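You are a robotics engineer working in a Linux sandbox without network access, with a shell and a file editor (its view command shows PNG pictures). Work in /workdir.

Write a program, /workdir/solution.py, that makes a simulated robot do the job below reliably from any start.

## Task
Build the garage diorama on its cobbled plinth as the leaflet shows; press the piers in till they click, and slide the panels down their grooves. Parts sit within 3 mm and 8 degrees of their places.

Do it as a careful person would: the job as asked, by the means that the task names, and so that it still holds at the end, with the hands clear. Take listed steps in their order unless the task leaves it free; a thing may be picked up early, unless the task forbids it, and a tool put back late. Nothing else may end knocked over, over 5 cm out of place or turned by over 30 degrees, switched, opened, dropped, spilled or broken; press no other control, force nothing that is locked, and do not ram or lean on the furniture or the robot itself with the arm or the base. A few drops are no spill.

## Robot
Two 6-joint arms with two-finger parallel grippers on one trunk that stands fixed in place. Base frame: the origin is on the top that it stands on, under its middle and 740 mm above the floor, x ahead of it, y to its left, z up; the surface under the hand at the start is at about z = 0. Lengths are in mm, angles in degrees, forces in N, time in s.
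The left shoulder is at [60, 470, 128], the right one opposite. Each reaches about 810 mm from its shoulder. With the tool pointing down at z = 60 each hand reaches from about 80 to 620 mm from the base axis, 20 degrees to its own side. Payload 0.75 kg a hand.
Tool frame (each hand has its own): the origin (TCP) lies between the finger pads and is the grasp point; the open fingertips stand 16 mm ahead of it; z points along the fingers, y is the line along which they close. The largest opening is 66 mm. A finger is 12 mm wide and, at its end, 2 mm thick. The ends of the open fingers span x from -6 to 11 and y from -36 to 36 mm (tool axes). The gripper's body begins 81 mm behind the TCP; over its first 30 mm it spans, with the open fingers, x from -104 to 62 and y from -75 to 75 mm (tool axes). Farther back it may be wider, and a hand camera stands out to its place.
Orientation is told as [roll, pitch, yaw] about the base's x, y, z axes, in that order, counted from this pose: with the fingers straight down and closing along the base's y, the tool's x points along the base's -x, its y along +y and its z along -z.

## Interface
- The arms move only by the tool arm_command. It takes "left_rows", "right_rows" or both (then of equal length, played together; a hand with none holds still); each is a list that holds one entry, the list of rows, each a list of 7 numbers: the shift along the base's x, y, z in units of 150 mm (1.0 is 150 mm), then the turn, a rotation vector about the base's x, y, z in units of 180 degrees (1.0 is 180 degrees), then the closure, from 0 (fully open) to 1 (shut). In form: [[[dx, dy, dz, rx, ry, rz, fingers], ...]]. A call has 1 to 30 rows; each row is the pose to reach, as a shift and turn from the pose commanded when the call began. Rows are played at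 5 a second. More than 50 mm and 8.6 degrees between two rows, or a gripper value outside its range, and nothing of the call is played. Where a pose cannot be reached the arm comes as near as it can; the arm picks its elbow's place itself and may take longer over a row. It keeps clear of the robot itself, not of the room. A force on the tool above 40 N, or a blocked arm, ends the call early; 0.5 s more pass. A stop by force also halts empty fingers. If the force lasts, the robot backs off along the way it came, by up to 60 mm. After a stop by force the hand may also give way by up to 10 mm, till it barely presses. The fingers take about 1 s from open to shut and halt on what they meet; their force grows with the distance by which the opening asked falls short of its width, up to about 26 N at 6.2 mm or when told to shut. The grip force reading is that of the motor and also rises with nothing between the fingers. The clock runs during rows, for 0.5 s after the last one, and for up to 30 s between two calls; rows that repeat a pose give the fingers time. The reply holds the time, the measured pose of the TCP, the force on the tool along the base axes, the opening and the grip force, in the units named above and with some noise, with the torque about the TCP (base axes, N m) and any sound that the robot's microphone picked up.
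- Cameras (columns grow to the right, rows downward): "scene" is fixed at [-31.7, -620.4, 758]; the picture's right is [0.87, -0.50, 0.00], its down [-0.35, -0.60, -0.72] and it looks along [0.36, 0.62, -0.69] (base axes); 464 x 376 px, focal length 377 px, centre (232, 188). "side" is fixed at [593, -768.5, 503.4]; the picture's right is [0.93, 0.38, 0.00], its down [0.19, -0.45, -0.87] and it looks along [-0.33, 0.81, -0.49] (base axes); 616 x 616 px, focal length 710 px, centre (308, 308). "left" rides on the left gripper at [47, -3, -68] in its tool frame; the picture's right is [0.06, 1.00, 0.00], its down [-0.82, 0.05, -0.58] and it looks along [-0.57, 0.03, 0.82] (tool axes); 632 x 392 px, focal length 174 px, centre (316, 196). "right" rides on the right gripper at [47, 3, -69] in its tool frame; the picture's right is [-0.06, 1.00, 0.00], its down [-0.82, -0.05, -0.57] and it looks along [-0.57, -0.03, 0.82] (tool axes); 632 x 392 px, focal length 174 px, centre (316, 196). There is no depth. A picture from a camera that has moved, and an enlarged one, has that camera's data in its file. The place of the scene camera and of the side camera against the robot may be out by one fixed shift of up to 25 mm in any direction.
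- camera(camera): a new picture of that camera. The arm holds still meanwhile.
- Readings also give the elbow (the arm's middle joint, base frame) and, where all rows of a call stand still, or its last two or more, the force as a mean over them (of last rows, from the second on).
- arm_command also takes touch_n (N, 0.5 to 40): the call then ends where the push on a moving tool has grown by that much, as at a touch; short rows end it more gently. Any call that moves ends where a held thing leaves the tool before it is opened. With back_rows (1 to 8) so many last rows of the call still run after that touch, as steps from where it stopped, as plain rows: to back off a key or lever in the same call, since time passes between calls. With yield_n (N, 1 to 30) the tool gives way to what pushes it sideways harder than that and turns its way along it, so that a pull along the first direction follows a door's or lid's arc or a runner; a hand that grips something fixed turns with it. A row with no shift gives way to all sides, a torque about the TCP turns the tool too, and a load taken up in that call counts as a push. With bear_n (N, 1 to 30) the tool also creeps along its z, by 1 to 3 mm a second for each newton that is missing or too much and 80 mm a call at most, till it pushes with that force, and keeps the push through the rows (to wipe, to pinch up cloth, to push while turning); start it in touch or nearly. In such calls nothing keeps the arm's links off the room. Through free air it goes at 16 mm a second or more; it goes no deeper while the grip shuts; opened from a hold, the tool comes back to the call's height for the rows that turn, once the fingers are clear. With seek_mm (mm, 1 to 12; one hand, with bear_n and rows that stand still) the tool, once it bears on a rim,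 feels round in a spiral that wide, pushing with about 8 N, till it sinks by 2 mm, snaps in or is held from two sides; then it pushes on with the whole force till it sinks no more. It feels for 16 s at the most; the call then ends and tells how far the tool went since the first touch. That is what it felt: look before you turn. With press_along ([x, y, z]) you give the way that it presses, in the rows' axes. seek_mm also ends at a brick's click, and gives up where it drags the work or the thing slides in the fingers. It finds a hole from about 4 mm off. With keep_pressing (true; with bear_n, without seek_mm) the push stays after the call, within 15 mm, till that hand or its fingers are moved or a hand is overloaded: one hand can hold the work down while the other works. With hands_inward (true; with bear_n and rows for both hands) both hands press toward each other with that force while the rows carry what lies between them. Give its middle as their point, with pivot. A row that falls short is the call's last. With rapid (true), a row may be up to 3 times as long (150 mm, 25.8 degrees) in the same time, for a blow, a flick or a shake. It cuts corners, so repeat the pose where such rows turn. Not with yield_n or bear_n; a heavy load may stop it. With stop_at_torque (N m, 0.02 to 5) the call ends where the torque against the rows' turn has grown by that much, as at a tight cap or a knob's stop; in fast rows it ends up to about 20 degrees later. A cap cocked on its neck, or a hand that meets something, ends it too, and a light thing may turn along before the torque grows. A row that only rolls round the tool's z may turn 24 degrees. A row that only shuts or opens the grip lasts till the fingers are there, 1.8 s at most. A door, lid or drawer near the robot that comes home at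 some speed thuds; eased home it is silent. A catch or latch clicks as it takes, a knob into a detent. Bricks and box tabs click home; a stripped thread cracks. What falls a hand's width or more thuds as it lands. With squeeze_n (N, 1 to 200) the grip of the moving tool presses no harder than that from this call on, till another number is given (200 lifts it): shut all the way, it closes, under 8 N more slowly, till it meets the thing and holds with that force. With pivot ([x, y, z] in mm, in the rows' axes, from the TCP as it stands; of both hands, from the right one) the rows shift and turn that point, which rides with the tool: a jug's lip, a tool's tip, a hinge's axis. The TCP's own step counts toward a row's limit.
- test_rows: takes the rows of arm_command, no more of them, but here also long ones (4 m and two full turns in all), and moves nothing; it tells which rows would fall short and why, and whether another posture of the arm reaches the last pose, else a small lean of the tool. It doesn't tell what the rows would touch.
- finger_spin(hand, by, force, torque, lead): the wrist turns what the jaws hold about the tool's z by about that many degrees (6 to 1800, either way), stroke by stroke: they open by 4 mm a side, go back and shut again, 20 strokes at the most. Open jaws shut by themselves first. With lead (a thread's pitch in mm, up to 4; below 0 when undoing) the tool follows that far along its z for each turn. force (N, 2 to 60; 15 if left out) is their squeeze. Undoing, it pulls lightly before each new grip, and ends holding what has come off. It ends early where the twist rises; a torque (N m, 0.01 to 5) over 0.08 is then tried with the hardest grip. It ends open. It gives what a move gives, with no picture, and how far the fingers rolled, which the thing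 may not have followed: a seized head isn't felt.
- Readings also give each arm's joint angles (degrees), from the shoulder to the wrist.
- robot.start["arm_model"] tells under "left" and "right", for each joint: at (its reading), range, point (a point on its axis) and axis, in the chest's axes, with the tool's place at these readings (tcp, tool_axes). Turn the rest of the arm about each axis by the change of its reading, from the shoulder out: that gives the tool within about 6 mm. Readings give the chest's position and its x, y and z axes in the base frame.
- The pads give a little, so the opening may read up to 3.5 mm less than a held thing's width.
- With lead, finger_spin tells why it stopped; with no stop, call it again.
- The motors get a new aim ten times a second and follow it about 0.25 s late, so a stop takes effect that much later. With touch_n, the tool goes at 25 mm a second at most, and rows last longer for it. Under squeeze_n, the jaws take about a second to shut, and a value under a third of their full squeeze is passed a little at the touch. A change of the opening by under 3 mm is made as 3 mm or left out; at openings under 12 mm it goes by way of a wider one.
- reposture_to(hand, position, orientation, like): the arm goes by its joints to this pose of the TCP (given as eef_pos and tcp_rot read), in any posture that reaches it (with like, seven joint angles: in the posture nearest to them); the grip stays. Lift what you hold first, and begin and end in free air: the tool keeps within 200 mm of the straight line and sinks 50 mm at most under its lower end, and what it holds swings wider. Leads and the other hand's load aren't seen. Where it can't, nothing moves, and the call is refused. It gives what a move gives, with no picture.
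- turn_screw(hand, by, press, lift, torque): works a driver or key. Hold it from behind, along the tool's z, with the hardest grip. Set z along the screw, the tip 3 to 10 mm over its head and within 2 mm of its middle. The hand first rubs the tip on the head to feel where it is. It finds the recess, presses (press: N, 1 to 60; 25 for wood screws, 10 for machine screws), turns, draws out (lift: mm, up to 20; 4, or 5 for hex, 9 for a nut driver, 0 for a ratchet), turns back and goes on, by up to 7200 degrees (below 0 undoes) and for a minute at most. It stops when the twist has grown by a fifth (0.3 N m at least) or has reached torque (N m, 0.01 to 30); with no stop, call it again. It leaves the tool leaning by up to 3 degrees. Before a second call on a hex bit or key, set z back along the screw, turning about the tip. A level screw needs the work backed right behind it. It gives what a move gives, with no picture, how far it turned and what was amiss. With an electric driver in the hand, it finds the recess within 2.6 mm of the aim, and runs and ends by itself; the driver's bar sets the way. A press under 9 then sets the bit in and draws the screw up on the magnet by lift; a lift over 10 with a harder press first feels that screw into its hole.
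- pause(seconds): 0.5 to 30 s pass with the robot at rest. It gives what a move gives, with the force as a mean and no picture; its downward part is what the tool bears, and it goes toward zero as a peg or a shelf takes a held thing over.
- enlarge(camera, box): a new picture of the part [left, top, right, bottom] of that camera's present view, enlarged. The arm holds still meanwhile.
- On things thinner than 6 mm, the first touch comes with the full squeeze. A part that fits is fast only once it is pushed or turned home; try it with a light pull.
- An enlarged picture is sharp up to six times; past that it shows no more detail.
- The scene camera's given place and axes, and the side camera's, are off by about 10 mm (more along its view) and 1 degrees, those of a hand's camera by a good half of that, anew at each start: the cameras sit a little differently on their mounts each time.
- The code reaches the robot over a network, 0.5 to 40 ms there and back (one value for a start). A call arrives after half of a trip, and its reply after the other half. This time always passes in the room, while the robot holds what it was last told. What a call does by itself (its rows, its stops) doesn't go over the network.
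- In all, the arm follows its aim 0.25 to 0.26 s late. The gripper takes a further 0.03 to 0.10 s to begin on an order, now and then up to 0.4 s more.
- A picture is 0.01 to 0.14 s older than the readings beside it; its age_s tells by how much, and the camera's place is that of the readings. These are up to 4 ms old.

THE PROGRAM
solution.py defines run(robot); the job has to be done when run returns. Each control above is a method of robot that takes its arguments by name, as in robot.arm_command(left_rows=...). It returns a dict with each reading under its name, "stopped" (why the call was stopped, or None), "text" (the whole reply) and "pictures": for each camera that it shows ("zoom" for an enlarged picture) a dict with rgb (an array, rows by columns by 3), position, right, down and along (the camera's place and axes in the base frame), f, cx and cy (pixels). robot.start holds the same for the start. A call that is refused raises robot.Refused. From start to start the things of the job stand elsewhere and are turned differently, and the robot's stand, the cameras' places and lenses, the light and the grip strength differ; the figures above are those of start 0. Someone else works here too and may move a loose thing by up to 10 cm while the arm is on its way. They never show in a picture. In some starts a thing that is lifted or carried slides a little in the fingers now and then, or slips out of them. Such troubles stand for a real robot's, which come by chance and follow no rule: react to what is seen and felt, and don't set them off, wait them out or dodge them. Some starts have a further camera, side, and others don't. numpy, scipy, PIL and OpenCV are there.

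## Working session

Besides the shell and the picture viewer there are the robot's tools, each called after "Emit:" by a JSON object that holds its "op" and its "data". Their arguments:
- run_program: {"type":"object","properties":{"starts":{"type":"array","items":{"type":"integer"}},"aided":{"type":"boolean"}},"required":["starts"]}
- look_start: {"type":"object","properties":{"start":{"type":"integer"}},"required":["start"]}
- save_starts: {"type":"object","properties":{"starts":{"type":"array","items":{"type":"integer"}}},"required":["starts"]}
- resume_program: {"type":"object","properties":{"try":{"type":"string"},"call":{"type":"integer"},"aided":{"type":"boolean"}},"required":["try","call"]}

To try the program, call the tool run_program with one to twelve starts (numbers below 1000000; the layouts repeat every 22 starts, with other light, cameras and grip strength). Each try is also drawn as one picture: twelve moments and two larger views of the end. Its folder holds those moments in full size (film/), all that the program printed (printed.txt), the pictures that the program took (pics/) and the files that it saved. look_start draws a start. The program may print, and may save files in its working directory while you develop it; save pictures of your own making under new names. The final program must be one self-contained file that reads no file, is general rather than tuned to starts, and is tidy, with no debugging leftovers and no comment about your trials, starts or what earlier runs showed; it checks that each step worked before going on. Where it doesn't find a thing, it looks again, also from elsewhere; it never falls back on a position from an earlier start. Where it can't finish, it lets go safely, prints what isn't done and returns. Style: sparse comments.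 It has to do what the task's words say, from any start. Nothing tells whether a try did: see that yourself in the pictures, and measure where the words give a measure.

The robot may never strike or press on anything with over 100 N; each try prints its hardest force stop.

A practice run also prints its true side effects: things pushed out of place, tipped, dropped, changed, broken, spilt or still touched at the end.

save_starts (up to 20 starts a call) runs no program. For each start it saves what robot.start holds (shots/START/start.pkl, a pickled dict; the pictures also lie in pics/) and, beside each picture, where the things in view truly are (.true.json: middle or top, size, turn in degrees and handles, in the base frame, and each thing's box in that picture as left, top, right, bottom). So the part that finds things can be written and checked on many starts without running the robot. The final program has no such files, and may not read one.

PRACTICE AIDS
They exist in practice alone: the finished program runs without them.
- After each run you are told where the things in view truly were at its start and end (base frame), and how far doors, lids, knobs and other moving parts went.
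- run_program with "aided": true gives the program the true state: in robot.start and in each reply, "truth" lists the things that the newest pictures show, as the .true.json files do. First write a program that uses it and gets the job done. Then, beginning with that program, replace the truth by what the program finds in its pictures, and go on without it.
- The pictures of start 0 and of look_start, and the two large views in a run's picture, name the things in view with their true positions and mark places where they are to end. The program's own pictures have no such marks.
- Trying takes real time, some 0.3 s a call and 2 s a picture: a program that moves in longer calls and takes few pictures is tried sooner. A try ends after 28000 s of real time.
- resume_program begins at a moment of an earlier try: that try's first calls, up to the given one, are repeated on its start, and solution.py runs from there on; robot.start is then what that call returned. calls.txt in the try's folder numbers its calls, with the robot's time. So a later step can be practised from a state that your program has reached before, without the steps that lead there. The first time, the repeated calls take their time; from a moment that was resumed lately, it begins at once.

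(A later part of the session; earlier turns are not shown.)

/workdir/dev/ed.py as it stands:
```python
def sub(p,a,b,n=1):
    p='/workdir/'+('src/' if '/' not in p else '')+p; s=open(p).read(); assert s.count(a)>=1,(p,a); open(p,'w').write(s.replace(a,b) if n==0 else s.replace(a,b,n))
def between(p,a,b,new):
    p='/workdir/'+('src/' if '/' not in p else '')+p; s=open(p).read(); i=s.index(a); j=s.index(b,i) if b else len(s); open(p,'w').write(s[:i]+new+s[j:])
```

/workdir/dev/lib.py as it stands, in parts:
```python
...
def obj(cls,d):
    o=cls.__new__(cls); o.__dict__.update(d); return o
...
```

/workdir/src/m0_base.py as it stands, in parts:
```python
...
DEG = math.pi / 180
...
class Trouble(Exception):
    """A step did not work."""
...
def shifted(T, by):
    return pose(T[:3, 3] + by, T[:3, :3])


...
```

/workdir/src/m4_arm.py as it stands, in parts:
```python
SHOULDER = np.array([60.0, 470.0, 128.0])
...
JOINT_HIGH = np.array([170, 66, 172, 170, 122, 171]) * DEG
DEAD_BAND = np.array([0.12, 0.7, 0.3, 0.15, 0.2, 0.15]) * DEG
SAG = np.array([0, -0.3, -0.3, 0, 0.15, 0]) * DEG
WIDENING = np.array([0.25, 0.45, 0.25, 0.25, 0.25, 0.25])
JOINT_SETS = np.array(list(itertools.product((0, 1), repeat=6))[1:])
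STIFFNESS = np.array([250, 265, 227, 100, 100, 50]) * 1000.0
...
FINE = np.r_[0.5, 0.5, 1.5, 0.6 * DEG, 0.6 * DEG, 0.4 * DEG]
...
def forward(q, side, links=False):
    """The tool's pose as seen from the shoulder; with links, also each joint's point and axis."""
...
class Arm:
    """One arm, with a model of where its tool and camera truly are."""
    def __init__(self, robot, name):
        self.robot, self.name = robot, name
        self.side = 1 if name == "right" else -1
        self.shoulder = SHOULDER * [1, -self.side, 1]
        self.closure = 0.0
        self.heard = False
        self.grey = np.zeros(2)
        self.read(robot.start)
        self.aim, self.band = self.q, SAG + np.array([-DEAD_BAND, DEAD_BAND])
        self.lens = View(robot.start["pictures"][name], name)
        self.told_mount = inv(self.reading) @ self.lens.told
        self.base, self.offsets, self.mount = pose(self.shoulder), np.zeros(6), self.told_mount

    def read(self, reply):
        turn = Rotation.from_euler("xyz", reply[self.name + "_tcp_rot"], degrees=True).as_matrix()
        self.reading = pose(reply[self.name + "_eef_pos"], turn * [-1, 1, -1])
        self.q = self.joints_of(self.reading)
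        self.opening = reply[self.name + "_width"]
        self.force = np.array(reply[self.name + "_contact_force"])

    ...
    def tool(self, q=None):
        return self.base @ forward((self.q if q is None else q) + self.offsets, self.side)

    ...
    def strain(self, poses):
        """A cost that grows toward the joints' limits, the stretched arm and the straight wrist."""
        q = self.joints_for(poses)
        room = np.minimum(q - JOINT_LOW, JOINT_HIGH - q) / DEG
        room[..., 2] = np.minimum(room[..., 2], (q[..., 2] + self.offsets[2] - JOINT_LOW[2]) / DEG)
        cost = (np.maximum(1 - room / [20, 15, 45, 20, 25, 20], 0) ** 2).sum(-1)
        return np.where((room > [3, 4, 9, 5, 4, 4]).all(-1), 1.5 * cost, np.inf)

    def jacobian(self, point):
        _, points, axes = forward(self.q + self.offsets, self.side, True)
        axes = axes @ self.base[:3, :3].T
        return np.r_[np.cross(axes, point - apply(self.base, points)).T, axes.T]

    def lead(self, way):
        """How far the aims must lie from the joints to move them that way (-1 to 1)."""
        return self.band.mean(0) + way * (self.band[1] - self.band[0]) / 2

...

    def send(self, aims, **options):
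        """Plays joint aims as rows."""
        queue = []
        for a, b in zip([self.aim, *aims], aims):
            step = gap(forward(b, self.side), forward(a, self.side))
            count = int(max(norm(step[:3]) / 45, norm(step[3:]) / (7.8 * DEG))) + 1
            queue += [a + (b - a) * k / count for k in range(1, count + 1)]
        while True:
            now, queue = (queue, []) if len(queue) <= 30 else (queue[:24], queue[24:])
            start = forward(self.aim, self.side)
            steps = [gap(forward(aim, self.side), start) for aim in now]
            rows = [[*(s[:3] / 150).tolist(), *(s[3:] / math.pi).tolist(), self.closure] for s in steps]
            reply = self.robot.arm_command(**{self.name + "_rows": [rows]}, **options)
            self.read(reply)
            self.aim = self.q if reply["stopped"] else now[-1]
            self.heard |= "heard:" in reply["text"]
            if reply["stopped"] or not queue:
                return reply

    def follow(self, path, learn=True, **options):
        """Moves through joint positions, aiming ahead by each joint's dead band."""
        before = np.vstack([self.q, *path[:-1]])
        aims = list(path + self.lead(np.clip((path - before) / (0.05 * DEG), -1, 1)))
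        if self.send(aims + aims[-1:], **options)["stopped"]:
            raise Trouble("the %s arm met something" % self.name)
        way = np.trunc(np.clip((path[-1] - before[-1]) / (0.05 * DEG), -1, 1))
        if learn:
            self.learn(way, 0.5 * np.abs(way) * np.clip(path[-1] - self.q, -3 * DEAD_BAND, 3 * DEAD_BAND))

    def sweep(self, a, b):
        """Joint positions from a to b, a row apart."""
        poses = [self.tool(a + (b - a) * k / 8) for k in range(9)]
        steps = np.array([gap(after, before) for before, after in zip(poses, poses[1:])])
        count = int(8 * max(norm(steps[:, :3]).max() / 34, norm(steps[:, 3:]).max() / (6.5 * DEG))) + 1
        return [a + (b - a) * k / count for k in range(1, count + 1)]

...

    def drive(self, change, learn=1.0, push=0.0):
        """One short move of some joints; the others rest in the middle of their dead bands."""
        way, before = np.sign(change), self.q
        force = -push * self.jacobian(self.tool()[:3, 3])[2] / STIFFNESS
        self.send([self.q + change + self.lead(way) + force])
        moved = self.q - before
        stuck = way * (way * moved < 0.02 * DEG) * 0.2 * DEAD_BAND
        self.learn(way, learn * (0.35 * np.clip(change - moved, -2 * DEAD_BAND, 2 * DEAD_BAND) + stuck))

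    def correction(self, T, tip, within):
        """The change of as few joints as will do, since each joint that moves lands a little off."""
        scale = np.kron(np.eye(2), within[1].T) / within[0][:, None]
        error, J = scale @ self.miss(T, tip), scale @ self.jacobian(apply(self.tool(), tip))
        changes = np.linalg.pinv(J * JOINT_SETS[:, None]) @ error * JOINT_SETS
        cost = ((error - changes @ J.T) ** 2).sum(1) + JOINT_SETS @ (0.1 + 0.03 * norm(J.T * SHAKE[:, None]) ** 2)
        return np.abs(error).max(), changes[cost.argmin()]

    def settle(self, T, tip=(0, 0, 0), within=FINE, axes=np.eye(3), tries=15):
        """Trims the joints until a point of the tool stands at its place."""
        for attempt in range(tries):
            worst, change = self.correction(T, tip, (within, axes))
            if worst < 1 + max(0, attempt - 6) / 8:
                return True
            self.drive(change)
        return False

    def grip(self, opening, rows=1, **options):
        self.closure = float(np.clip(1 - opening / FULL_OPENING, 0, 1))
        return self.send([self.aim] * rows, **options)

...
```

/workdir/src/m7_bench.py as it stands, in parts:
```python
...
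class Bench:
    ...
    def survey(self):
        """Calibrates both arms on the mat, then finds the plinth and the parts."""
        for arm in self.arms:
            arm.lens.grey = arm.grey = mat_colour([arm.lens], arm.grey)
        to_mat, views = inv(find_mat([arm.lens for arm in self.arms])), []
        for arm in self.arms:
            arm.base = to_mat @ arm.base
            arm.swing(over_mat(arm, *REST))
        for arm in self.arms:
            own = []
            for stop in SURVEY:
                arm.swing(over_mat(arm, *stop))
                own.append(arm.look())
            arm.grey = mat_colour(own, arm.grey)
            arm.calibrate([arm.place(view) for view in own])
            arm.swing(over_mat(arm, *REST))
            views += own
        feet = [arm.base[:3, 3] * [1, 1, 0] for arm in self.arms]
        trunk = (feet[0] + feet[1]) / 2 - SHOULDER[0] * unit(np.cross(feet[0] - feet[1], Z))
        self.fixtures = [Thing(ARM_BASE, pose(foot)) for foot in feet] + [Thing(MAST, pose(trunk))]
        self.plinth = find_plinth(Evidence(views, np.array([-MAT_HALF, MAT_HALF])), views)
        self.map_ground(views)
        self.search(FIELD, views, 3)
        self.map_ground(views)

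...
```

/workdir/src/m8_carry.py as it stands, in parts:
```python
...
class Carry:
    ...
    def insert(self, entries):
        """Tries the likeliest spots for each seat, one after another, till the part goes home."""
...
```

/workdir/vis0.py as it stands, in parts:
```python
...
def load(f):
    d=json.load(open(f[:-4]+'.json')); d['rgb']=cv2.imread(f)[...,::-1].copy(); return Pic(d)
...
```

```bash
cd /workdir && cat dev/trace.py dev/res.py dev/jl4.py build.sh dev/lib.py dev/sf.py dev/ed.py dev/truth.py
```

```text
# ---- development tracing ----
import pickle, time, json, traceback, os
np.set_printoptions(suppress=True, linewidth=200, precision=2)
U6 = np.array([1, 1, 1, 57.3, 57.3, 57.3])
TR = dict(robot=None, n=0, fits=[], bench=None, label='')
def note(*a): open('trace.txt', 'a').write('%4d %6.1f ' % (TR['robot'].n, TR['robot'].t) + ' '.join(str(x) for x in a) + '\n')
class Logged:
    def __init__(s, robot, n=0):
        s.robot = robot; s.start = robot.start; s.Refused = robot.Refused; s.log = []; s.n = n; s.t = 0
    def __getattr__(s, name):
        def call(**k):
            r = getattr(s.robot, name)(**k); s.n += 1; s.t = r.get('time', s.t)
            s.log.append(dict(n=s.n, name=name, args=k, reply={a: b for a, b in r.items() if a != 'pictures'}))
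            x = ' | '.join(l for l in r.get('text', '').split('\n') if 'heard' in l)
            if r.get('stopped') or x: note('   !!', r.get('stopped') or '', x)
            return r
        return call
def save(name, o): pickle.dump(o, open(name + '.pkl', 'wb'))
def vdict(v):
    d = dict(v.__dict__); d.pop('clear', 0); h = d.pop('hand'); d['tool'] = h.T; d['opening'] = 2 * abs(h.shape.solids[0][0][0, 1]) - 1
    d['rgb'] = cv2.imencode('.png', d['rgb'])[1]; return d
def tdict(t): return (getattr(t.shape, 'name', 'plinth' if t.shape is PLINTH else 'seat'), t.T.copy())
def adict(a): return {k: v for k, v in a.__dict__.items() if k not in ('robot', 'lens')}
def bdict(b):
    return dict(arms=[adict(a) for a in b.arms], busy=b.busy and b.busy.name, plinth=b.plinth and b.plinth.T, fixtures=[t.T for t in b.fixtures], loose=[tdict(t) for t in b.loose],
                built=[tdict(t) for t in b.built], bare=np.packbits(b.bare), ground=np.round(b.ground).astype(np.uint16), n=TR['robot'].n)
def wrap(owner, name, before=None, after=None):
    f = owner[name] if isinstance(owner, dict) else getattr(owner, name)
    def g(*a, **k):
        c = before(*a, **k) if before else None
        try: r = f(*a, **k)
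        except Trouble as e:
            if not hasattr(e, 'told'): e.told = 1; note('   TROUBLE in', name, e)
            raise
        if after: after(r, c, *a, **k)
        return r
    if isinstance(owner, dict): owner[name] = g
    else: setattr(owner, name, g)
def fit_after(r, T0, thing, views, spread, others=(), frame=None, levels=None):
    import sys
    who = [sys._getframe(k).f_code.co_name for k in range(2, 7)]; who = [w for w in who if w in ('approach', 'measure', 'track', 'sight_seat', 'confirm', 'inspect')]
    if not who: return
    F = frame if frame is not None else pose(thing.middle); p = F[:3, 3] if who[0] in ('sight_seat', 'track') else apply(T0, (0, 0, 0))
    d = np.r_[(apply(thing.T @ inv(T0), p) - p) @ F[:3, :3], gap(thing.T, T0)[3:] @ F[:3, :3]] * U6
    note('   fit#%d' % len(TR['fits']), who[0], '%.2f' % thing.fit, d)
    TR['fits'].append(dict(who=who[0], name=tdict(thing)[0], T0=T0, T=thing.T, fit=thing.fit, views=[vdict(v) for v in views], spread=spread, others=[tdict(t) for t in others], frame=frame, n=TR['robot'].n))
wrap(globals(), 'fit', lambda thing, *a, **k: thing.T.copy(), fit_after)
def desc(T): return 'lean %.0f az %.0f' % (np.arccos(-T[2, 2]) / DEG, math.atan2(-T[1, 0], -T[0, 0]) / DEG)
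def chose(c, _, bench, place, avoid):
    m = c.move; note('MOVE', c.kind.name, c.arm.name, 'cost %.1f' % m.cost, c.part.middle.round(), desc(c.part.T @ m.turn @ m.grasp), '->', m.target[:3, 3].round(), desc(m.target @ m.grasp), 'goal' if m.final else 'STATION', '' if m.wary else 'UNWARY')
wrap(globals(), 'choose', None, chose)
def step_begin(bench, place, *a):
    k = PLACES.index(place); TR.setdefault('states', {})[k] = bdict(bench); note('==== step', k, place.kind.name); TR['label'] += ' %d:' % k
wrap(globals(), 'install', step_begin)
def touched(r, c, s, aim, entry):
    note('   touch', r, 'aim', aim * [1, 1, 57.3], 'off', s.offset() * U6 - [0, 0, entry, 0, 0, 0], 'Fz %.0f' % s.arm.force[2], 'calls', TR['robot'].n - c); TR['label'] += 'i' if r else '.'
wrap(Carry, 'touch_down', lambda *a: TR['robot'].n, touched)
wrap(Carry, 'slide', None, lambda r, c, s, miss: note('   slide', r, s.offset() * U6, 'F', s.arm.force, 'heard', s.arm.heard))
wrap(Carry, 'take', None, lambda r, c, s, *a: note('   took', 'w %.1f' % s.arm.opening, gap(s.hold, inv(s.move.grasp)) * U6))
for name in ('approach', 'bring', 'let_go', 'confirm', 'insert', 'stand'): wrap(Carry, name)
def searched(r, c, b, area, views, rounds):
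    TR['searches'] = TR.get('searches', 0) + 1; TR['label'] += 'S'
    save('search%d' % TR['searches'], dict(views=[vdict(v) for v in views], area=area, bench=c))
    note('searched', np.ravel(area).round(), len(views), 'views; missing', [k.name for k in b.missing()])
    for t in b.loose: note('     ', t.shape.name, t.middle.round(1), 'up', t.T[:3, 2], 'yaw %.0f' % (heading(t.T) / DEG), 'fit %.2f' % t.fit)
    if b.missing(): print('missing', [k.name for k in b.missing()])
wrap(Bench, 'search', lambda b, *a: bdict(b), searched)
KINDS = {p.kind.name: p.kind for p in PLACES}
def restore(bench, D):
    for a, d in zip(bench.arms, D['arms']): a.__dict__.update(d)
    bench.busy = {a.name: a for a in bench.arms}.get(D['busy']); bench.plinth = Thing(PLINTH, D['plinth'])
    bench.fixtures = [Thing(s, T) for s, T in zip((ARM_BASE, ARM_BASE, MAST), D['fixtures'])]
    bench.loose, bench.built = ([Thing(KINDS[n], T) for n, T in D[k]] for k in ('loose', 'built'))
    bench.bare = np.unpackbits(D['bare']).reshape(MAP_SIZE) > 0; bench.ground = D['ground'].astype(np.float32)
    for t in bench.built: t.place = PLACES[bench.built.index(t)]
real_run = run
def run(robot):
    TR['robot'] = robot = Logged(robot); t0 = time.time(); G = globals()
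    if 'RESUME' in G:
        import zlib, base64
        k, D = pickle.loads(zlib.decompress(base64.b64decode(RESUME))); robot.n = D['n']
        for n in ('left', 'right'):
            robot.start.setdefault('pictures', {}).setdefault(n, dict(rgb=np.zeros((392, 632, 3), np.uint8), f=174, cx=316, cy=196, right=X, down=Y, along=Z, position=X))
        def survey(b):
            restore(b, D)
            for a in b.arms: a.lens.f = a.lens_f
        Bench.survey = survey
        inst = install
        G['install'] = lambda bench, place, *a: inst(bench, place, *a) if PLACES.index(place) >= k else None
    if 'LAST' in G:
        inst2 = G['install']
        def limited(bench, place, *a):
            if PLACES.index(place) > LAST: TR.setdefault('states', {})[PLACES.index(place)] = bdict(bench); raise Trouble('dev stop')
            return inst2(bench, place, *a)
        G['install'] = limited
    wrap(Bench, '__init__', None, lambda r, c, b, robot: [setattr(a, 'lens_f', a.lens.f) for a in b.arms])
    try: real_run(robot)
    except Exception: print(traceback.format_exc()[-900:])
    finally:
        print(TR['label'], '| calls', robot.n, 't', robot.t, 'real %.0f' % (time.time() - t0))
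        save('log', robot.log); save('fits', TR['fits']); save('states', TR.get('states', {}))
# usage: res.py RUN STEP -> writes dev/_res.py, prints the call number
import sys,pickle,zlib,base64
D=pickle.load(open('/workdir/runs/%s/states.pkl'%sys.argv[1],'rb'))[int(sys.argv[2])]
open('/workdir/dev/_res.py','w').write('\nRESUME = %r\n'%base64.b64encode(zlib.compress(pickle.dumps((int(sys.argv[2]),D)),9)))
print('call',D['n'])
__name__='x'
exec(open('/workdir/dev/jl.py').read())
def levers(q,side):
    T,p,a=forward(q,side,True); out=[]
    for c,js in ((p[2],2),(p[3],3),(p[3]+T[:3,2]*100,6),(p[3]+T[:3,0]*100,6)):
        t=(np.cross(a,c-p)[:,2])/300; t[js:]=0; out.append(t)
    return np.array(out).T
S=[]
for run in ['021_start0','020_start0']+['018_start%d'%k for k in (1,3,4,5,6,7,8)]:
  S0=start_of(run)
  for name in ('left','right'):
    side=1 if name=='right' else -1; sh=SHOULDER*[1,-side,1]
    L=pickle.load(open('/workdir/runs/%s/log.pkl'%run,'rb')); rows={e['n']:e['args'].get(name+'_rows') for e in L}
    E=[e for e in joint_log(run,name) if e['before'] is not None and (e['n']<290 or run<'02') and (e['T'][2,3]>118 or e['w']>22) and e['rows']>1]
    W=[]
    for e in E:
        R=np.array(rows[e['n']][0]); R=R[np.abs(R-R[-1])[:,:6].max(1)>1e-9]; last=np.array(rows[e['n']][0][-1]); prev=R[-1] if len(R) else last*0
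        c0=nudged(e['cmd'],-np.r_[last[:3]*150,last[3:6]*np.pi]); d=e['aim']-backward(shifted(nudged(c0,np.r_[prev[:3]*150,prev[3:6]*np.pi]),-sh),side)
        W.append(np.sign(d)*(np.abs(d)>.6*DEG)*(np.sign(d)==np.sign(e['q']-e['before']))*(np.abs(e['q']-e['before'])>1*DEG))
    Q=np.array([e['q'] for e in E])
    S.append(dict(run=run,side=side,sh=sh,G=np.array([levers(q,side) for q in Q]),Q=Q,W=np.array(W),C=np.array([e['cmd'] for e in E])))
K=(STIFFNESS[1]/STIFFNESS)
def res(x,full=False):
    out=[]
    for i,s in enumerate(S):
        o=x[20+6*i:26+6*i]; D=s['C']@pose((0,0,0),rot(o[3:]*DEG)); D[:,:3,3]+=o[:3]-s['sh']
        sag=(s['G']@x[:4])*K
        r=(backward(D,s['side'])-s['Q'])/DEG-sag-s['W']*(x[4:10]+x[10:16]*np.abs(sag))
        w=np.minimum(1,np.sin((s['Q'][:,2]-.197)/2)/.6)[:,None]
        out.append(np.where(s['W']!=0,r,np.nan) if full else np.nan_to_num((r*w)[s['W']!=0]))
    return out if full else np.r_[np.concatenate(out),x[:20]/10,x[20:]/30]
f=least_squares(res,np.zeros(20+6*len(S)),loss='soft_l1',f_scale=.2); x=f.x
print('grav',x[:4],'fric',x[4:10],'load',x[10:16]); print(x[20:].reshape(-1,6)[:6])
R=res(x,True); A=np.concatenate(R); W=np.concatenate([s['W'] for s in S]); Q=np.concatenate([s['Q'] for s in S]); print('n',np.isfinite(A).sum(0),'sd',np.nanstd(A,0))
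for lo,hi in ((20,50),(50,70),(70,100),(100,170)): m=(Q[:,2]/DEG>lo)&(Q[:,2]/DEG<hi); print(lo,m.sum(),'mean',np.nanmean(A[m],0),'fr',np.nanmean((A*W)[m],0),'sd',np.nanstd(A[m],0))
for r,s in list(zip(R,S))[::2]: print(s['run'],np.nanmean(r*s['W'],0),np.nanmean(r,0))
#!/bin/bash
# usage: build.sh [dev files...]
cd /workdir
cat src/m*.py "$@" > solution.py && python3 -c "import ast;ast.parse(open('solution.py').read())" && wc -l solution.py
import glob,pickle,time
exec(''.join(open(f).read() for f in sorted(glob.glob('/workdir/src/m*.py'))))
np.set_printoptions(suppress=True,linewidth=220,precision=2)
def obj(cls,d):
    o=cls.__new__(cls); o.__dict__.update(d); return o
def load_survey(run):
    D=pickle.load(open(run+'/survey.pkl','rb'))
    arms=[obj(Arm,a) for a in D['arms']]
    return arms,[fix(obj(View,v),arms[v['camera']=='right'].tool(v['q'])) for v in D['views']]
def fix(v,tool):
    v.level=float(np.log(np.percentile(v.rgb[::4,::4].mean(2),85)+6)); v.hand=Thing(hand_shape(round(min(getattr(v,'opening',66)+1,66))),tool); return v
def load_mosaic(f):
    v=obj(View,pickle.load(open(f+'.pkl','rb'))); v.rgb=np.ascontiguousarray(cv2.imread(f+'.png')[...,::-1]); return fix(v,v.tool)
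def show(im,name='v/a.png'): cv2.imwrite('/workdir/'+name,im[...,::-1])
def rect(v,O,U,V,ur,vr,s=10,tick=5,label=''):
    """plane O+u U+v V, u to the right, v up"""
    u=np.arange(ur[0]*s,ur[1]*s+1)/s; w=np.arange(vr[1]*s,vr[0]*s-1,-1)/s
    Pn=np.array(O,float)+u[None,:,None]*np.array(U,float)+w[:,None,None]*np.array(V,float)
    uv=v.project(Pn).astype(np.float32); im=cv2.remap(v.rgb,uv[...,0],uv[...,1],cv2.INTER_CUBIC)
    im=cv2.copyMakeBorder(im,14,16,26,4,cv2.BORDER_CONSTANT,value=(255,255,255)); F=cv2.FONT_HERSHEY_SIMPLEX
    for a in range(int(np.ceil(ur[0])),int(ur[1])+1):
        x=int(round((a-ur[0])*s))+26
        if a%tick==0: cv2.putText(im,str(a),(x-8,im.shape[0]-1),F,.33,(0,0,0))
        if a%tick==0 or s>=6: im[-16:-16+(6 if a%tick==0 else 3),x]=0
        if a%tick==0:
            for b in range(int(np.ceil(vr[0]/tick))*tick,int(vr[1])+1,tick):
                y=int(round((vr[1]-b)*s))+14; im[y-1:y+2,x]=(0,255,255); im[y,x-1:x+2]=(0,255,255)
    for b in range(int(np.ceil(vr[0])),int(vr[1])+1):
        y=int(round((vr[1]-b)*s))+14
        if b%tick==0: cv2.putText(im,str(b),(0,y+3),F,.3,(0,0,0))
        if b%tick==0 or s>=6: im[y,26-(5 if b%tick==0 else 2):26]=0
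    cv2.putText(im,label,(28,11),F,.4,(200,0,0)); return im
def tile(ims,W=1560):
    rows=[[]]
    for im in ims:
        if sum(i.shape[1] for i in rows[-1])+im.shape[1]>W: rows.append([])
        rows[-1].append(im)
    out=[]
    for r in rows:
        h=max(i.shape[0] for i in r); R=np.hstack([np.pad(i,((0,h-i.shape[0]),(0,0),(0,0)),constant_values=255) for i in r]); out.append(R)
    w=max(o.shape[1] for o in out)
    return np.vstack([np.pad(o,((0,0),(0,w-o.shape[1]),(0,0)),constant_values=255) for o in out])
def prect(v,T,O,U,V,*a,**k): return rect(v,apply(T,O),T[:3,:3]@np.array(U,float),T[:3,:3]@np.array(V,float),*a,**k)
def overlay(v,things,crop=None,scale=1,col=(0,255,255)):
    im=v.rgb.copy(); o=np.zeros(2)
    if crop is not None:
        uv=v.project(apply(crop.T,crop.shape.corners)); m=.12*(uv.max(0)-uv.min(0)).max()+4
        lo=np.clip(uv.min(0)-m,0,v.size-2).astype(int); hi=np.clip(uv.max(0)+m,lo+2,v.size).astype(int); im=im[lo[1]:hi[1],lo[0]:hi[0]]; o=lo
        if scale>20: scale=scale/max(im.shape[:2])
    im=cv2.resize(im,None,fx=scale,fy=scale,interpolation=cv2.INTER_CUBIC)
    for t in things:
        P=apply(t.T,t.shape.marks[:,0]); d=P-v.T[:3,3]; r=norm(d); ok=t.shape.cast(t.T,v.T[:3,3],d/r[:,None])[0]>r-.4
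        ok&=((P-v.T[:3,3])@v.T[:3,2]>5)
        for p in ((v.project(P[ok])-o+.5)*scale-.5): 
            if abs(p).max()<1e4: cv2.circle(im,(int(p[0]*16),int(p[1]*16)),12,col,-1,cv2.LINE_AA,4)
    return im
KINDS={p.kind.name:p.kind for p in PLACES}; KINDS['plinth']=PLINTH
def vload(d):
    d=dict(d); d['rgb']=cv2.imdecode(d['rgb'],1); v=obj(View,d); return fix(v,v.tool)
def tload(t): return Thing(KINDS[t[0]],t[1])
def load_fits(run):
    F=pickle.load(open('/workdir/runs/%s/fits.pkl'%run,'rb'))
    for f in F: f['views']=[vload(v) for v in f['views']]; f['others']=[tload(t) for t in f['others']]
    return F
def label(im,s): im=np.ascontiguousarray(im); cv2.putText(im,s,(4,14),cv2.FONT_HERSHEY_SIMPLEX,.45,(255,255,0),1,cv2.LINE_AA); return im
U6=np.array([1,1,1,57.3,57.3,57.3])
def load_search(run,k=1):
    D=pickle.load(open('/workdir/runs/%s/search%d.pkl'%(run,k),'rb')); return [vload(v) for v in D['views']],D
def scores(v,thing,others,scale=1):
    points,normal,paints,weight=outline(thing,v,others); uv=v.project(points)
    slope,score=edge_profiles(v,uv,normal,paints,.8); s=score[:,12:19].max(1)
    im=cv2.resize(v.rgb,None,fx=scale,fy=scale,interpolation=cv2.INTER_CUBIC)
    for p,a,w in zip((uv+.5)*scale,s,weight): cv2.circle(im,(int(p[0]),int(p[1])),3 if w>.5 else 1,(int(255*(1-min(1,a/.7))),int(255*min(1,a/.7)),0),-1)
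    return im
# usage: sf.py RUN scale idx... ; shows fits
exec(open('/workdir/dev/lib.py').read())
import sys
F=load_fits(sys.argv[1]); ims=[]; sc=float(sys.argv[2])
for i in sys.argv[3:]:
    raw=i.endswith('r'); i=int(i.rstrip('r')); f=F[i]
    for v in f['views']:
        th=[] if f['name']=='seat' or raw else [Thing(KINDS[f['name']],f['T'])]
        ims.append(label(overlay(v,th,scale=sc),'%d %s %.2f'%(i,f['who'],f['fit'])))
show(tile(ims))
def sub(p,a,b,n=1):
    p='/workdir/'+('src/' if '/' not in p else '')+p; s=open(p).read(); assert s.count(a)>=1,(p,a); open(p,'w').write(s.replace(a,b) if n==0 else s.replace(a,b,n))
def between(p,a,b,new):
    p='/workdir/'+('src/' if '/' not in p else '')+p; s=open(p).read(); i=s.index(a); j=s.index(b,i) if b else len(s); open(p,'w').write(s[:i]+new+s[j:])
# truth (mat frame) of the loose things from shots
import json,glob
KN={'long window panel':LONG_WINDOW,'garage door panel':DOOR,'short window panel':SHORT_WINDOW,'low yard panel':YARD_WALL,'slate roof':ROOF,'brick chimney':CHIMNEY,'petrol dispenser':PUMP,'street lantern post':LANTERN,'blue oil drum':DRUM,'tall brick pier':TALL_PIER,'short brick pier':SHORT_PIER}
def truth(s):
    seen={}
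    for f in glob.glob('/workdir/shots/%d/pics/*.true.json'%s):
        J=json.load(open(f))
        for t in (J if isinstance(J,list) else J.get('things',[])):
            if t['name'] in KN and t.get('centre'): seen[(t['name'],tuple(round(x) for x in t['centre']))]=t
    out=[]
    for t in seen.values():
        k=KN[t['name']]; m=np.array(t['centre'])-[355,15,0]; R=rot_z((t['yaw']+90)*DEG)
        th=Thing(k,pose(m-R@k.middle,R)); th.down=t['tilt']>20; th.raw=t; out.append(th)
    return out
```

```bash
cd /workdir && cat dev/d8.py; head -c 2500 runs/022_start0/printed.txt; cat dev/jl.py; grep -v "^ *[0-9]* *[0-9.]*       " runs/021_start0/trace.txt | cut -c1-170 | head -70
```

```text
def rp(a, q):
    T = shifted(forward(q, a.side), a.shoulder); e = Rotation.from_matrix(T[:3, :3] * [-1, 1, -1]).as_euler('xyz', degrees=True)
    r = a.robot.reposture_to(hand=a.name, position=T[:3, 3].tolist(), orientation=e.tolist(), like=np.insert(a.q / DEG, 2, 0).tolist()); a.read(r); a.aim = q; return r
def run(robot):
    TR['robot'] = robot = Logged(robot); L, R = Arm(robot, 'left'), Arm(robot, 'right')
    r = rp(R, backward(shifted(pose([265, -385, 230], pointing(0)), -R.shoulder), 1)); print(r['text'][:200].replace('\n', ' '), '...', r['text'][-200:], (R.aim - R.q) / DEG)
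    a = L; q0 = backward(shifted(pose([465, 15, 140], pointing(-90 * DEG, 20 * DEG)), -a.shoulder), -1); print(q0 / DEG)
    d = np.array([1, -1, -1, 1, 1, 1]) * 3 * DEG
    def seq(name, f, n):
        o = []; t = robot.t
        for i in range(n): f(i); o.append((a.aim - a.q) / DEG)
        o = np.array(o); print(name, 'dt %.1f' % ((robot.t - t) / n), 'mean', o.mean(0), 'sd', o.std(0)); note(name, '\n', o.T)
    rp(a, q0 + d)
    seq('rp+', lambda i: (rp(a, q0 + d), rp(a, q0)), 6)
    seq('rp-', lambda i: (rp(a, q0 - d), rp(a, q0)), 6)
    seq('rows+', lambda i: (a.send([q0 + d]), a.send([q0])), 8)
    seq('rows-', lambda i: (a.send([q0 - d]), a.send([q0])), 8)
    seq('rp then row', lambda i: (rp(a, q0 + d), a.send([q0])), 8)
    rp(a, q0 + d); seq('rp creep', lambda i: rp(a, q0 - d * i / 30), 10)
    rp(a, q0 + d); seq('row creep', lambda i: a.send([q0 - d * i / 10]), 14)
    save('log', robot.log)
time: 2.3 left_eef_pos: [350.0, 227.3, 222.4] left_tcp_rot: [0.6, 0.5, -0.2] left_contact_force: [-2.5, 1.9, -1.4] left_ft_torque: [-0.14, -0.02, -0.02] left_width: 66.0 left_grip_force: 0.1 left_join ... 0.2
right_joint angles: [22.7, -25.3, 0.0, 114.9, 0.1, 91.3, 22.4]
right_elbow: [-8.8, -499.0, 425.0]
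chest position: [-0.1, 0.1, 127.9]
chest axes: [[1.0, 0.0, 0.0], [0.0, 1.0, 0.0], [0.0, 0.0, 1.0]] [-0.16 -0.67 -0.06 -0.12 -0.09  0.14]
[ 43.68  48.02  33.62  14.39  84.43 -45.97]
rp+ dt 1.6 mean [ 0.3  -0.46 -0.1  -0.11 -0.24 -0.18] sd [0.03 0.21 0.37 0.06 0.23 0.14]
rp- dt 1.6 mean [-0.25 -2.37 -0.72  0.25  0.08  0.05] sd [0.03 0.2  0.4  0.07 0.25 0.21]
rows+ dt 1.9 mean [ 0.09 -0.29 -0.57 -0.05  0.03 -0.1 ] sd [0.1  0.66 1.3  0.08 0.73 0.19]
rows- dt 1.9 mean [-0.14 -1.88 -1.31  0.34  0.27 -0.01] sd [0.17 0.68 1.24 0.13 0.51 0.16]
rp then row dt 1.7 mean [ 0.05 -0.1  -1.04 -0.02  0.19 -0.17] sd [0.15 0.6  1.32 0.17 0.72 0.26]
rp creep dt 0.7 mean [-0.08 -0.41 -0.65 -0.01  0.08 -0.05] sd [0.13 0.09 0.26 0.05 0.18 0.1 ]
row creep dt 0.8 mean [-0.1  -0.83  0.03 -0.1  -0.34 -0.08] sd [0.1  0.5  1.04 0.14 0.62 0.17]
exec(open('/workdir/dev/lib.py').read())
import sys
def joint_log(run,name):
    L=pickle.load(open('/workdir/runs/%s/log.pkl'%run,'rb')); side=1 if name=='right' else -1; sh=SHOULDER*[1,-side,1]
    def rd(r):
        turn = Rotation.from_euler("xyz", r[name + "_tcp_rot"], degrees=True).as_matrix(); return pose(r[name + "_eef_pos"], turn * [-1, 1, -1])
    out=[]; cmd=None; prev=None
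    for e in L:
        r=e['reply']
        if name+'_eef_pos' not in r: continue
        T=rd(r); q=backward(shifted(T,-sh),side)
        if name+'_rows' in e['args']:
            rows=e['args'][name+'_rows'][0]
            if cmd is None: cmd=S0[name]
            row=np.array(rows[-1]); cmd=nudged(cmd,np.r_[row[:3]*150,row[3:6]*np.pi]); aim=backward(shifted(cmd,-sh),side)
            out.append(dict(n=e['n'],rows=len(rows),aim=aim,q=q,before=prev,T=T,cmd=cmd,F=np.array(r[name+'_contact_force']),w=r[name+'_width'],ja=np.array(r[name+'_joint angles']),stopped=r['stopped']))
            if r['stopped']: cmd=T
        prev=q
    return out
def start_of(run):
    s=int(run.split('start')[1]); L=pickle.load(open('/workdir/runs/%s/log.pkl'%run,'rb'))
    st=L[0].get('start') or pickle.load(open('/workdir/shots/%d/start.pkl'%s,'rb'))
    return {n:pose(st[n + "_eef_pos"], Rotation.from_euler("xyz", st[n + "_tcp_rot"], degrees=True).as_matrix() * [-1, 1, -1]) for n in ('left','right')}
if __name__=='__main__':
    S0=start_of(sys.argv[1]); a,b=int(sys.argv[3]),int(sys.argv[4])
    for e in joint_log(sys.argv[1],sys.argv[2]):
        if a<=e['n']<=b: print(e['n'],e['rows'],'aim-before',(e['aim']-e['before'])/DEG,'moved',(e['q']-e['before'])/DEG,'aim-q',(e['aim']-e['q'])/DEG, *(['q',e['q']/DEG] if e['n']==b else []))
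  94  182.3 searched [-380. -520.  260.  520.] 42 views; missing []
  94  182.3 ==== step 0 tall pier
  94  182.3 MOVE tall pier left cost 0.6 [-112.   28.   43.] lean 20 az -0 -> [110.   0.  21.] lean 20 az -90 goal 
  97  217.2    fit#0 approach 0.53 [ 0.01 -0.27 -0.03 -0.   -0.08  0.12]
 108  226.4    fit#1 measure 0.61 [-0.24  0.35 -0.04 -0.16 -0.15  0.33]
 108  226.4    took w 15.2 [-0.4   0.35 -0.67 -0.16 -0.09  0.32]
 110  231.2    fit#2 measure 0.66 [ 0.16 -0.07  0.13 -0.05  0.03 -0.01]
 112  231.2    fit#3 track 0.73 [ 0.21 -0.01  0.   -0.04  0.09  0.01]
 130  245.2    touch False aim [0. 0. 0.] off [-3.72 -1.52 -0.47 -0.91  1.06 -0.47] Fz 9 calls 17
 138  251.1    touch True aim [-0.15  0.01  0.13] off [ 0.19 -1.94 -4.67 -0.15 -0.32  1.82] Fz 4 calls 8
 140  253.0    !!  heard: snap
 140  253.0    slide True [ 0.88 -2.25 -0.46 -0.15 -0.23  2.  ] F [ 11.6 -10.4   0.3] heard True
 144  256.0    fit#4 confirm 0.65 [-0.16 -0.11  0.12 -0.06  0.17  0.94]
 144  256.0 ==== step 1 tall pier
 144  256.0 MOVE tall pier left cost 0.0 [-112.   84.   43.] lean 5 az 179 -> [110. 110.  21.] lean 5 az -0 goal 
 146  260.6    fit#5 approach 0.56 [-0.17  0.23  0.04  0.24  0.15  0.55]
 153  267.1    fit#6 measure 0.67 [-0.22  0.56  0.09 -0.31 -0.14  0.21]
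 153  267.1    took w 15.2 [ 0.06  0.56  0.1  -0.31 -0.4   0.21]
 156  275.0    fit#7 measure 0.64 [ 0.32  0.23  0.14 -0.2   0.06  0.  ]
 158  275.0    fit#8 track 0.71 [-0.07 -0.22  0.01  0.03 -0.02  0.07]
 176  288.8    touch False aim [0. 0. 0.] off [-1.16 -1.61 -1.53 -0.6   0.36 -0.74] Fz 13 calls 17
 188  297.7    touch True aim [-0.15  0.01  0.13] off [-0.06 -1.08 -3.42  0.    0.17 -0.34] Fz 2 calls 12
 189  298.9    !!  heard: snap
 190  299.6    slide True [ 0.07 -1.25 -0.36 -0.2  -0.05 -0.18] F [-9.8  8.7  5.7] heard True
 194  302.6    fit#9 confirm 0.53 [-0.07 -0.35  0.3  -0.2   0.34  0.1 ]
 194  302.6 ==== step 2 tall pier
 194  302.6 MOVE tall pier left cost 0.2 [-112.  -28.   43.] lean 12 az -1 -> [30. -0. 21.] lean 12 az -90 goal 
 196  305.8    fit#10 approach 0.56 [ 0.51 -0.24  0.05 -0.14 -0.19  0.91]
 204  312.6    fit#11 measure 0.66 [ 0.27 -0.36  0.13  0.22 -0.18 -0.3 ]
 204  312.6    took w 15.2 [ 0.38 -0.36 -0.24  0.22  0.31 -0.3 ]
 206  317.1    fit#12 measure 0.70 [-0.12 -0.65 -0.03  0.22 -0.01 -0.37]
 208  317.1    fit#13 track 0.72 [-0.21  0.25 -0.21  0.02 -0.01 -0.07]
 223  329.0    touch True aim [0. 0. 0.] off [-0.39 -0.3  -3.23 -0.04  1.14 -0.65] Fz -2 calls 14
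 226  331.6    !!  heard: snap
 226  331.6    slide True [ 0.16 -0.79 -0.25 -0.22 -0.13 -0.67] F [ 3.8 -2.2 18.3] heard True
 230  334.6    fit#14 confirm 0.49 [ 0.36 -0.03  0.24 -0.02 -0.04 -0.53]
 230  334.6 ==== step 3 tall pier
 230  334.6 MOVE tall pier left cost 0.0 [-112.  140.   43.] lean 5 az 180 -> [ 30. 110.  21.] lean 5 az 180 goal 
 232  339.0    fit#15 approach 0.55 [ 0.25  0.29 -0.02  0.09  0.06  0.13]
 240  346.2    fit#16 measure 0.71 [-0.73 -0.38  0.05  0.14 -0.48 -0.24]
 240  346.2    took w 15.2 [-1.98 -0.38  2.37  0.14 -0.57 -0.24]
 242  348.6    fit#17 measure 0.69 [ 0.2   0.2  -0.03 -0.04 -0.01  0.02]
 244  348.6    fit#18 track 0.66 [ 0.36 -0.39  0.04  0.05  0.02  0.01]
 252  355.2    touch False aim [0. 0. 0.] off [-0.58 -0.77 -2.43 -0.22  0.68  0.15] Fz 3 calls 7
 254  356.9    touch True aim [-0.16  0.13  0.2 ] off [-0.54 -1.01 -2.57 -0.62  0.47  0.35] Fz 0 calls 2
 257  359.4    !!  heard: snap
 257  359.4    slide True [-0.24 -0.92 -0.34 -0.2  -0.11  0.53] F [ 4.5 -5.7 16.1] heard True
 261  362.5    fit#19 confirm 0.56 [-0.93  1.3   0.21  0.1  -0.31  0.45]
 261  362.5 ==== step 4 short pier
 261  362.5 MOVE short pier right cost 4.3 [-249. -117.    8.] lean 18 az -136 -> [110. -80.  21.] lean 73 az 90 goal 
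 266  380.9    fit#20 approach 0.66 [ 0.55  0.01 -0.06  0.    0.11 -0.05]
 266  380.9    fit#21 approach 0.54 [ 0.57 -0.01 -0.01  0.1   0.07 -0.06]
 277  390.4    fit#22 measure 0.60 [ 0.2   0.7  -0.1  -0.06  0.01  0.75]
 277  390.4    took w 15.2 [-0.18  0.7   2.15 -0.06 -0.43  0.75]
 279  396.9    fit#23 measure 0.53 [-0.42  0.21 -0.   -0.02 -0.14  0.18]
 281  396.9    fit#24 track 0.63 [-0.34  0.63 -0.13  0.06 -0.01  0.44]
 299  410.8    touch False aim [0. 0. 0.] off [ 0.97  0.18 -0.73  0.34 -3.5  -0.58] Fz 15 calls 17
 311  419.6    touch False aim [-0.45 -0.05  0.45] off [ 0.36 -0.61 -1.19 -0.31 -1.58 -0.05] Fz 12 calls 12
 315  422.8    touch False aim [-0.54  0.14 -0.  ] off [-0.06 -0.78 -1.21 -0.69 -1.72 -0.15] Fz 16 calls 4
 322  427.9    touch False aim [-0.46  0.86 -0.01] off [-0.49  0.71 -0.79 -0.83 -1.24  0.04] Fz 14 calls 7
 324  429.1    fit#25 measure 0.51 [-2.06 -0.55  0.13  0.05 -0.71 -0.47]
 332  434.9    touch False aim [-0.46  0.86 -0.01] off [-1.18  0.2   0.84 -0.71 -0.78 -0.51] Fz 14 calls 8
 340  440.8    touch False aim [-0.31  0.95 -0.38] off [-1.46  0.48  1.44 -1.98 -2.17 -0.97] Fz 19 calls 8
 345  444.4    touch False aim [0.42 0.97 0.19] off [ 0.31  0.12  0.81 -0.86 -0.65  1.22] Fz 19 calls 5
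 358  454.3    touch False aim [ 0.27  1.44 -0.36] off [-0.57 -0.52  1.1  -1.99 -1.36 -0.94] Fz 20 calls 13
 360  455.2    fit#26 measure 0.29 [-0.55  0.31 -0.81 -0.03  0.13  0.27]
 372  464.3    touch False aim [ 0.27  1.44 -0.36] off [ 0.17  0.52  0.85 -0.43 -0.23 -0.85] Fz 18 calls 12
 383  472.6    touch True aim [ 1.39  0.95 -0.49] off [ 0.52 -9.11 -3.28 -3.32 -0.97 -1.51] Fz 16 calls 11
 390  478.9    !! stopped in row 1 (right hand): the force on the tool passed its limit at 40 N (the readings are from after the stop); the commanded pose is now the meas
 392  480.6    !! stopped in row 1 (right hand): the force on the tool passed its limit at 40 N (the readings are from after the stop); the commanded pose is now the meas
```

```bash
cd /workdir
python3 - <<'E'
exec(open('/workdir/dev/ed.py').read())
between('m4_arm.py','DEAD_BAND =','JOINT_SETS','''FRICTION = np.array([0.1, 0.31, 0.2, 0.13, 0.18, 0.19]) * DEG
# Weights at the elbow, the wrist and the hand, in N, as each joint bears them.
WEIGHTS = np.array([[0, 6.6, 0, 0, 0, 0], [0, 3.9, 3.9, 0, 0, 0], [0, 3.9, 3.9, 3.9, 3.9, 3.9]])
''')
sub('m4_arm.py','''        self.aim, self.band = self.q, SAG + np.array([-DEAD_BAND, DEAD_BAND])
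''','''        self.aim, self.trim = self.q, np.zeros((2, 6))
''')
sub('m4_arm.py','''        cost = (np.maximum(1 - room / [20, 15, 45, 20, 25, 20], 0) ** 2).sum(-1)
        return np.where((room > [3, 4, 9, 5, 4, 4]).all(-1), 1.5 * cost, np.inf)''','''        cost = np.maximum(1 - room / [20, 15, 58, 20, 25, 20], 0) ** 2 @ [1.5, 1.5, 2.8, 1.5, 1.5, 1.5]
        return np.where((room > [3, 4, 9, 5, 4, 4]).all(-1), cost, np.inf)''')
between('m4_arm.py','    def lead(self','    def send(self','''    def lead(self, q, way):
        """How far the aims must lie from the joints, against weight and friction, to move them a way (-1 to 1)."""
        T, points, axes = forward(q, self.side, True)
        masses = np.array([points[2], points[3], points[3] + 100 * T[:3, 2]])
        sag = (WEIGHTS * np.cross(axes, masses[:, None] - points)[..., 2]).sum(0) / STIFFNESS
        return sag + self.trim[0] + way * (FRICTION + 0.45 * np.abs(sag) * (WEIGHTS[1] > 0) + self.trim[1])

    def reposture(self, aim):
        """Sets the joints' aims outright, which is steadier than rows; for free air."""
        T = shifted(forward(aim, self.side), self.shoulder)
        angles = Rotation.from_matrix(T[:3, :3] * [-1, 1, -1]).as_euler("xyz", degrees=True)
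        try:
            reply = self.robot.reposture_to(hand=self.name, position=T[:3, 3].tolist(), orientation=angles.tolist(),
                                            like=np.insert(self.q / DEG, 2, 0).tolist())
        except self.robot.Refused:
            return self.send([aim])
        self.read(reply)
        self.aim = self.q if reply["stopped"] else aim
        return reply

''')
between('m4_arm.py','    def follow(self','    def sweep(self','''    def follow(self, path, **options):
        """Moves through joint positions, aiming ahead by each joint's lag."""
        aims = [q + self.lead(q, np.clip((q - before) / (0.05 * DEG), -1, 1)) for before, q in zip([self.q, *path], path)]
        self.trim *= 0.9 ** len(path)
        if self.send(aims + aims[-1:], **options)["stopped"]:
            raise Trouble("the %s arm met something" % self.name)

''')
between('m4_arm.py','    def drive(self','    def correction(self','''    def aim_for(self, change, push=0.0):
        """The aims for a small move of some joints, with the others at rest, and for a downward push in N."""
        return (self.q + change + self.lead(self.q, np.sign(change))
                - push * self.jacobian(self.tool()[:3, 3])[2] / STIFFNESS)

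''')
between('m4_arm.py','    def settle(self','    def grip(self','''    def settle(self, T, tip=(0, 0, 0), within=FINE, axes=np.eye(3), tries=12):
        """Trims the joints until a point of the tool stands at its place, learning their lag meanwhile."""
        for attempt in range(tries):
            worst, change = self.correction(T, tip, (within, axes))
            if worst < 1 + max(0, attempt - 4) / 8:
                return True
            way, before = np.sign(change), self.q
            self.reposture(self.aim_for(change))
            moved = self.q - before
            short = np.clip(change - moved, -2 * FRICTION, 2 * FRICTION) + way * (way * moved < 0.02 * DEG) * 0.3 * FRICTION
            self.trim = np.clip(self.trim + [0.45 * short, 0.25 * way * short], [-3 * FRICTION, -0.6 * FRICTION], 3 * FRICTION)
        return False

''')
sub('m7_bench.py','''            arm.base = to_mat @ arm.base
''','''            arm.base = to_mat @ arm.base
            arm.reposture(arm.aim_for(np.zeros(6)))
''')
E
grep -n "learn\|drive\|\.lead(" src/*.py
```

```text
src/m4_arm.py:145:        aims = [q + self.lead(q, np.clip((q - before) / (0.05 * DEG), -1, 1)) for before, q in zip([self.q, *path], path)]
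src/m4_arm.py:182:        return (self.q + change + self.lead(self.q, np.sign(change))
src/m4_arm.py:194:        """Trims the joints until a point of the tool stands at its place, learning their lag meanwhile."""
src/m8_carry.py:108:            arm.drive(down * min(before + 4.5, 4.5), learn=float(before > 1.2))
src/m8_carry.py:126:            self.arm.line(self.tool_for(entry + 5), step=5, learn=entry == entries[0])
src/m8_carry.py:134:                    self.arm.line(self.tool_for(entry + 6), step=6, learn=False)
src/m8_carry.py:145:            arm.line(shifted(seat, max(height - 14, -1.5) * Z) @ inv(self.hold), step=4, learn=False)
src/m8_carry.py:148:            arm.drive(arm.solve(target) - arm.q, learn=0, push=push)
src/m8_carry.py:166:        arm.send([arm.q + arm.lead(0)])
```

```bash
cd /workdir && cat > dev/jl5.py <<'E'
exec(open('/workdir/dev/lib.py').read())
import sys
for run in sys.argv[1:]:
  L=pickle.load(open('/workdir/runs/%s/log.pkl'%run,'rb'))
  for name,side in (('left',-1),('right',1)):
    a=obj(Arm,dict(name=name,side=side,shoulder=SHOULDER*[1,-side,1],trim=np.zeros((2,6)))); prev=None; rows=[]
    for e in L:
        r=e['reply']
        if name+'_eef_pos' not in r: continue
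        a.read(r)
        if prev is not None and (name+'_rows' in e['args'] or e['args'].get('hand')==name):
            T,p,ax=forward(a.q,side,True); J=np.r_[np.cross(ax,T[:3,3]-p).T,ax.T]
            tau=J.T@np.r_[a.force,np.array(r[name+'_ft_torque'])*1000]
            fr=(a.lead(a.q,1)-a.lead(a.q,0))*STIFFNESS
            rows.append([e['n'],*(a.q-prev)/DEG,*tau/1000,*fr/1000,-J[2,1],T[2,3]+128,a.q[2]/DEG])
        prev=a.q
    R=np.array(rows)
    for j in range(6):
        o=[]
        for s in (1,-1):
            m=(s*R[:,1+j]>.12)&((R[:,20]>125)); x=R[m,7+j]/R[m,13+j]
            o.append('n %3d tau med %5.2f iqr %s ratio %s'%(m.sum(),np.median(R[m,7+j]),np.percentile(R[m,7+j],[15,85]),np.percentile(x,[15,50,85])))
        print(run,name,j,*o)
    if name=='left': print(R[(R[:,0]>112)&(R[:,0]<141)][:,[0,2,3,8,9,14,19,20,21]])
E
python3 dev/jl5.py 021_start0
```

```text
021_start0 left 0 n  13 tau med  0.02 iqr [-0.37  0.75] ratio [-0.85  0.04  1.73] n  16 tau med -0.14 iqr [-0.36  0.38] ratio [-0.81 -0.32  0.87]
021_start0 left 1 n  15 tau med  0.64 iqr [-0.83  0.98] ratio [-0.31  0.22  0.27] n  14 tau med -0.01 iqr [-0.38  0.22] ratio [-0.13 -0.    0.09]
021_start0 left 2 n  17 tau med -2.35 iqr [-3.53 -1.33] ratio [-1.86 -1.28 -0.73] n  12 tau med  2.93 iqr [2.7  3.45] ratio [1.49 1.6  1.89]
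021_start0 left 3 n  15 tau med -0.00 iqr [-0.18  0.04] ratio [-0.8  -0.02  0.18] n  13 tau med -0.02 iqr [-0.11  0.16] ratio [-0.48 -0.07  0.72]
021_start0 left 4 n  18 tau med  1.50 iqr [-1.94  2.34] ratio [-6.19  4.77  7.43] n  11 tau med -0.96 iqr [-2.27  0.24] ratio [-7.23 -3.05  0.78]
021_start0 left 5 n  15 tau med  0.00 iqr [-0.03  0.02] ratio [-0.19  0.    0.1 ] n  14 tau med  0.02 iqr [-0.01  0.05] ratio [-0.06  0.12  0.29]
[[113.    -0.59   1.9   -0.84  -4.62   4.21 609.49 106.4   43.14]
 [114.     0.    -0.02  -0.42  -3.31   4.21 610.68 106.6   43.12]
 [115.    -0.11   0.07   2.15   3.01   4.21 610.03 107.3   43.19]
 [116.    -0.04  -0.97  -0.24   0.37   4.21 612.75 113.3   42.22]
 [117.     0.05   1.05  -1.85  -2.88   4.21 611.39 106.9   43.27]
 [118.     0.02  -0.03   1.19   1.23   4.21 608.91 106.2   43.24]
 [119.     0.01  -0.68   1.68   3.44   4.21 610.97 110.2   42.56]
 [120.     0.6    0.1    0.47   3.35   4.22 610.89 103.3   42.66]
 [121.    -0.63   0.62  -1.02  -4.62   4.21 611.84 106.7   43.27]
 [122.     0.05  -0.33   2.35   3.14   4.21 608.8  107.    42.94]
 [123.    -0.22   0.79  -0.89  -4.81   4.21 611.76 105.8   43.73]
 [124.    -0.27  -0.05   2.46   1.07   4.2  608.3  107.9   43.69]
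 [125.     0.72  -0.35   0.15   2.17   4.21 611.36 102.9   43.34]
 [126.    -0.12  -0.38   1.76  -0.38   4.21 608.95 106.1   42.95]
 [127.    -0.21   0.2   -1.    -3.11   4.21 612.59 107.6   43.15]
 [128.    -0.34   0.92  -1.19  -4.58   4.2  609.36 106.1   44.07]
 [129.    -0.01   0.6   -2.77  -0.95   4.2  608.52 103.    44.67]
 [130.    -0.11   0.29  -5.19  -3.33   4.2  608.76 103.    44.97]
 [131.    -0.93   0.04  -1.37  -4.86   4.18 611.21 112.2   45.  ]
 [132.     0.17   0.75  -1.33  -0.55   4.18 607.86 104.9   45.75]
 [133.     0.67  -0.94  -1.78  -1.06   4.2  611.19 104.2   44.81]
 [134.    -0.69   0.31   0.38  -2.76   4.19 609.23 108.8   45.13]
 [135.     0.59   0.03   0.82   2.67   4.2  610.57 102.8   45.16]
 [136.    -0.36   0.04  -0.35  -3.83   4.19 610.33 106.3   45.2 ]
 [137.     0.01   0.59  -0.75   1.74   4.19 610.55 103.1   45.78]
 [138.     0.22   0.37  -2.38  -1.94   4.19 611.75  99.2   46.15]
 [139.     0.63  -0.51  -1.35   1.84   4.21 612.8   95.9   45.64]
 [140.    -0.31   0.63  -0.75  -3.26   4.2  612.49  95.4   46.27]]
021_start0 right 0 n  11 tau med -0.08 iqr [-0.44  0.14] ratio [-1.01 -0.19  0.32] n  17 tau med  0.14 iqr [-0.22  0.31] ratio [-0.49  0.33  0.7 ]
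021_start0 right 1 n  16 tau med  0.69 iqr [-0.56  1.29] ratio [-0.29  0.26  0.37] n  12 tau med -0.12 iqr [-0.31  0.14] ratio [-0.14 -0.05  0.05]
021_start0 right 2 n  13 tau med -2.84 iqr [-3.88 -1.86] ratio [-2.13 -1.54 -1.01] n  14 tau med  3.15 iqr [1.82 3.51] ratio [0.99 1.73 1.94]
021_start0 right 3 n  13 tau med  0.10 iqr [-0.22  0.18] ratio [-0.98  0.45  0.8 ] n  15 tau med -0.03 iqr [-0.19  0.12] ratio [-0.85 -0.12  0.53]
021_start0 right 4 n  12 tau med  0.78 iqr [-2.02  2.05] ratio [-6.43  2.49  6.53] n  16 tau med -0.19 iqr [-1.77  1.81] ratio [-5.63 -0.6   5.77]
021_start0 right 5 n  14 tau med -0.03 iqr [-0.05  0.  ] ratio [-0.28 -0.18  0.02] n  14 tau med  0.02 iqr [0.01 0.05] ratio [0.04 0.14 0.3 ]
```

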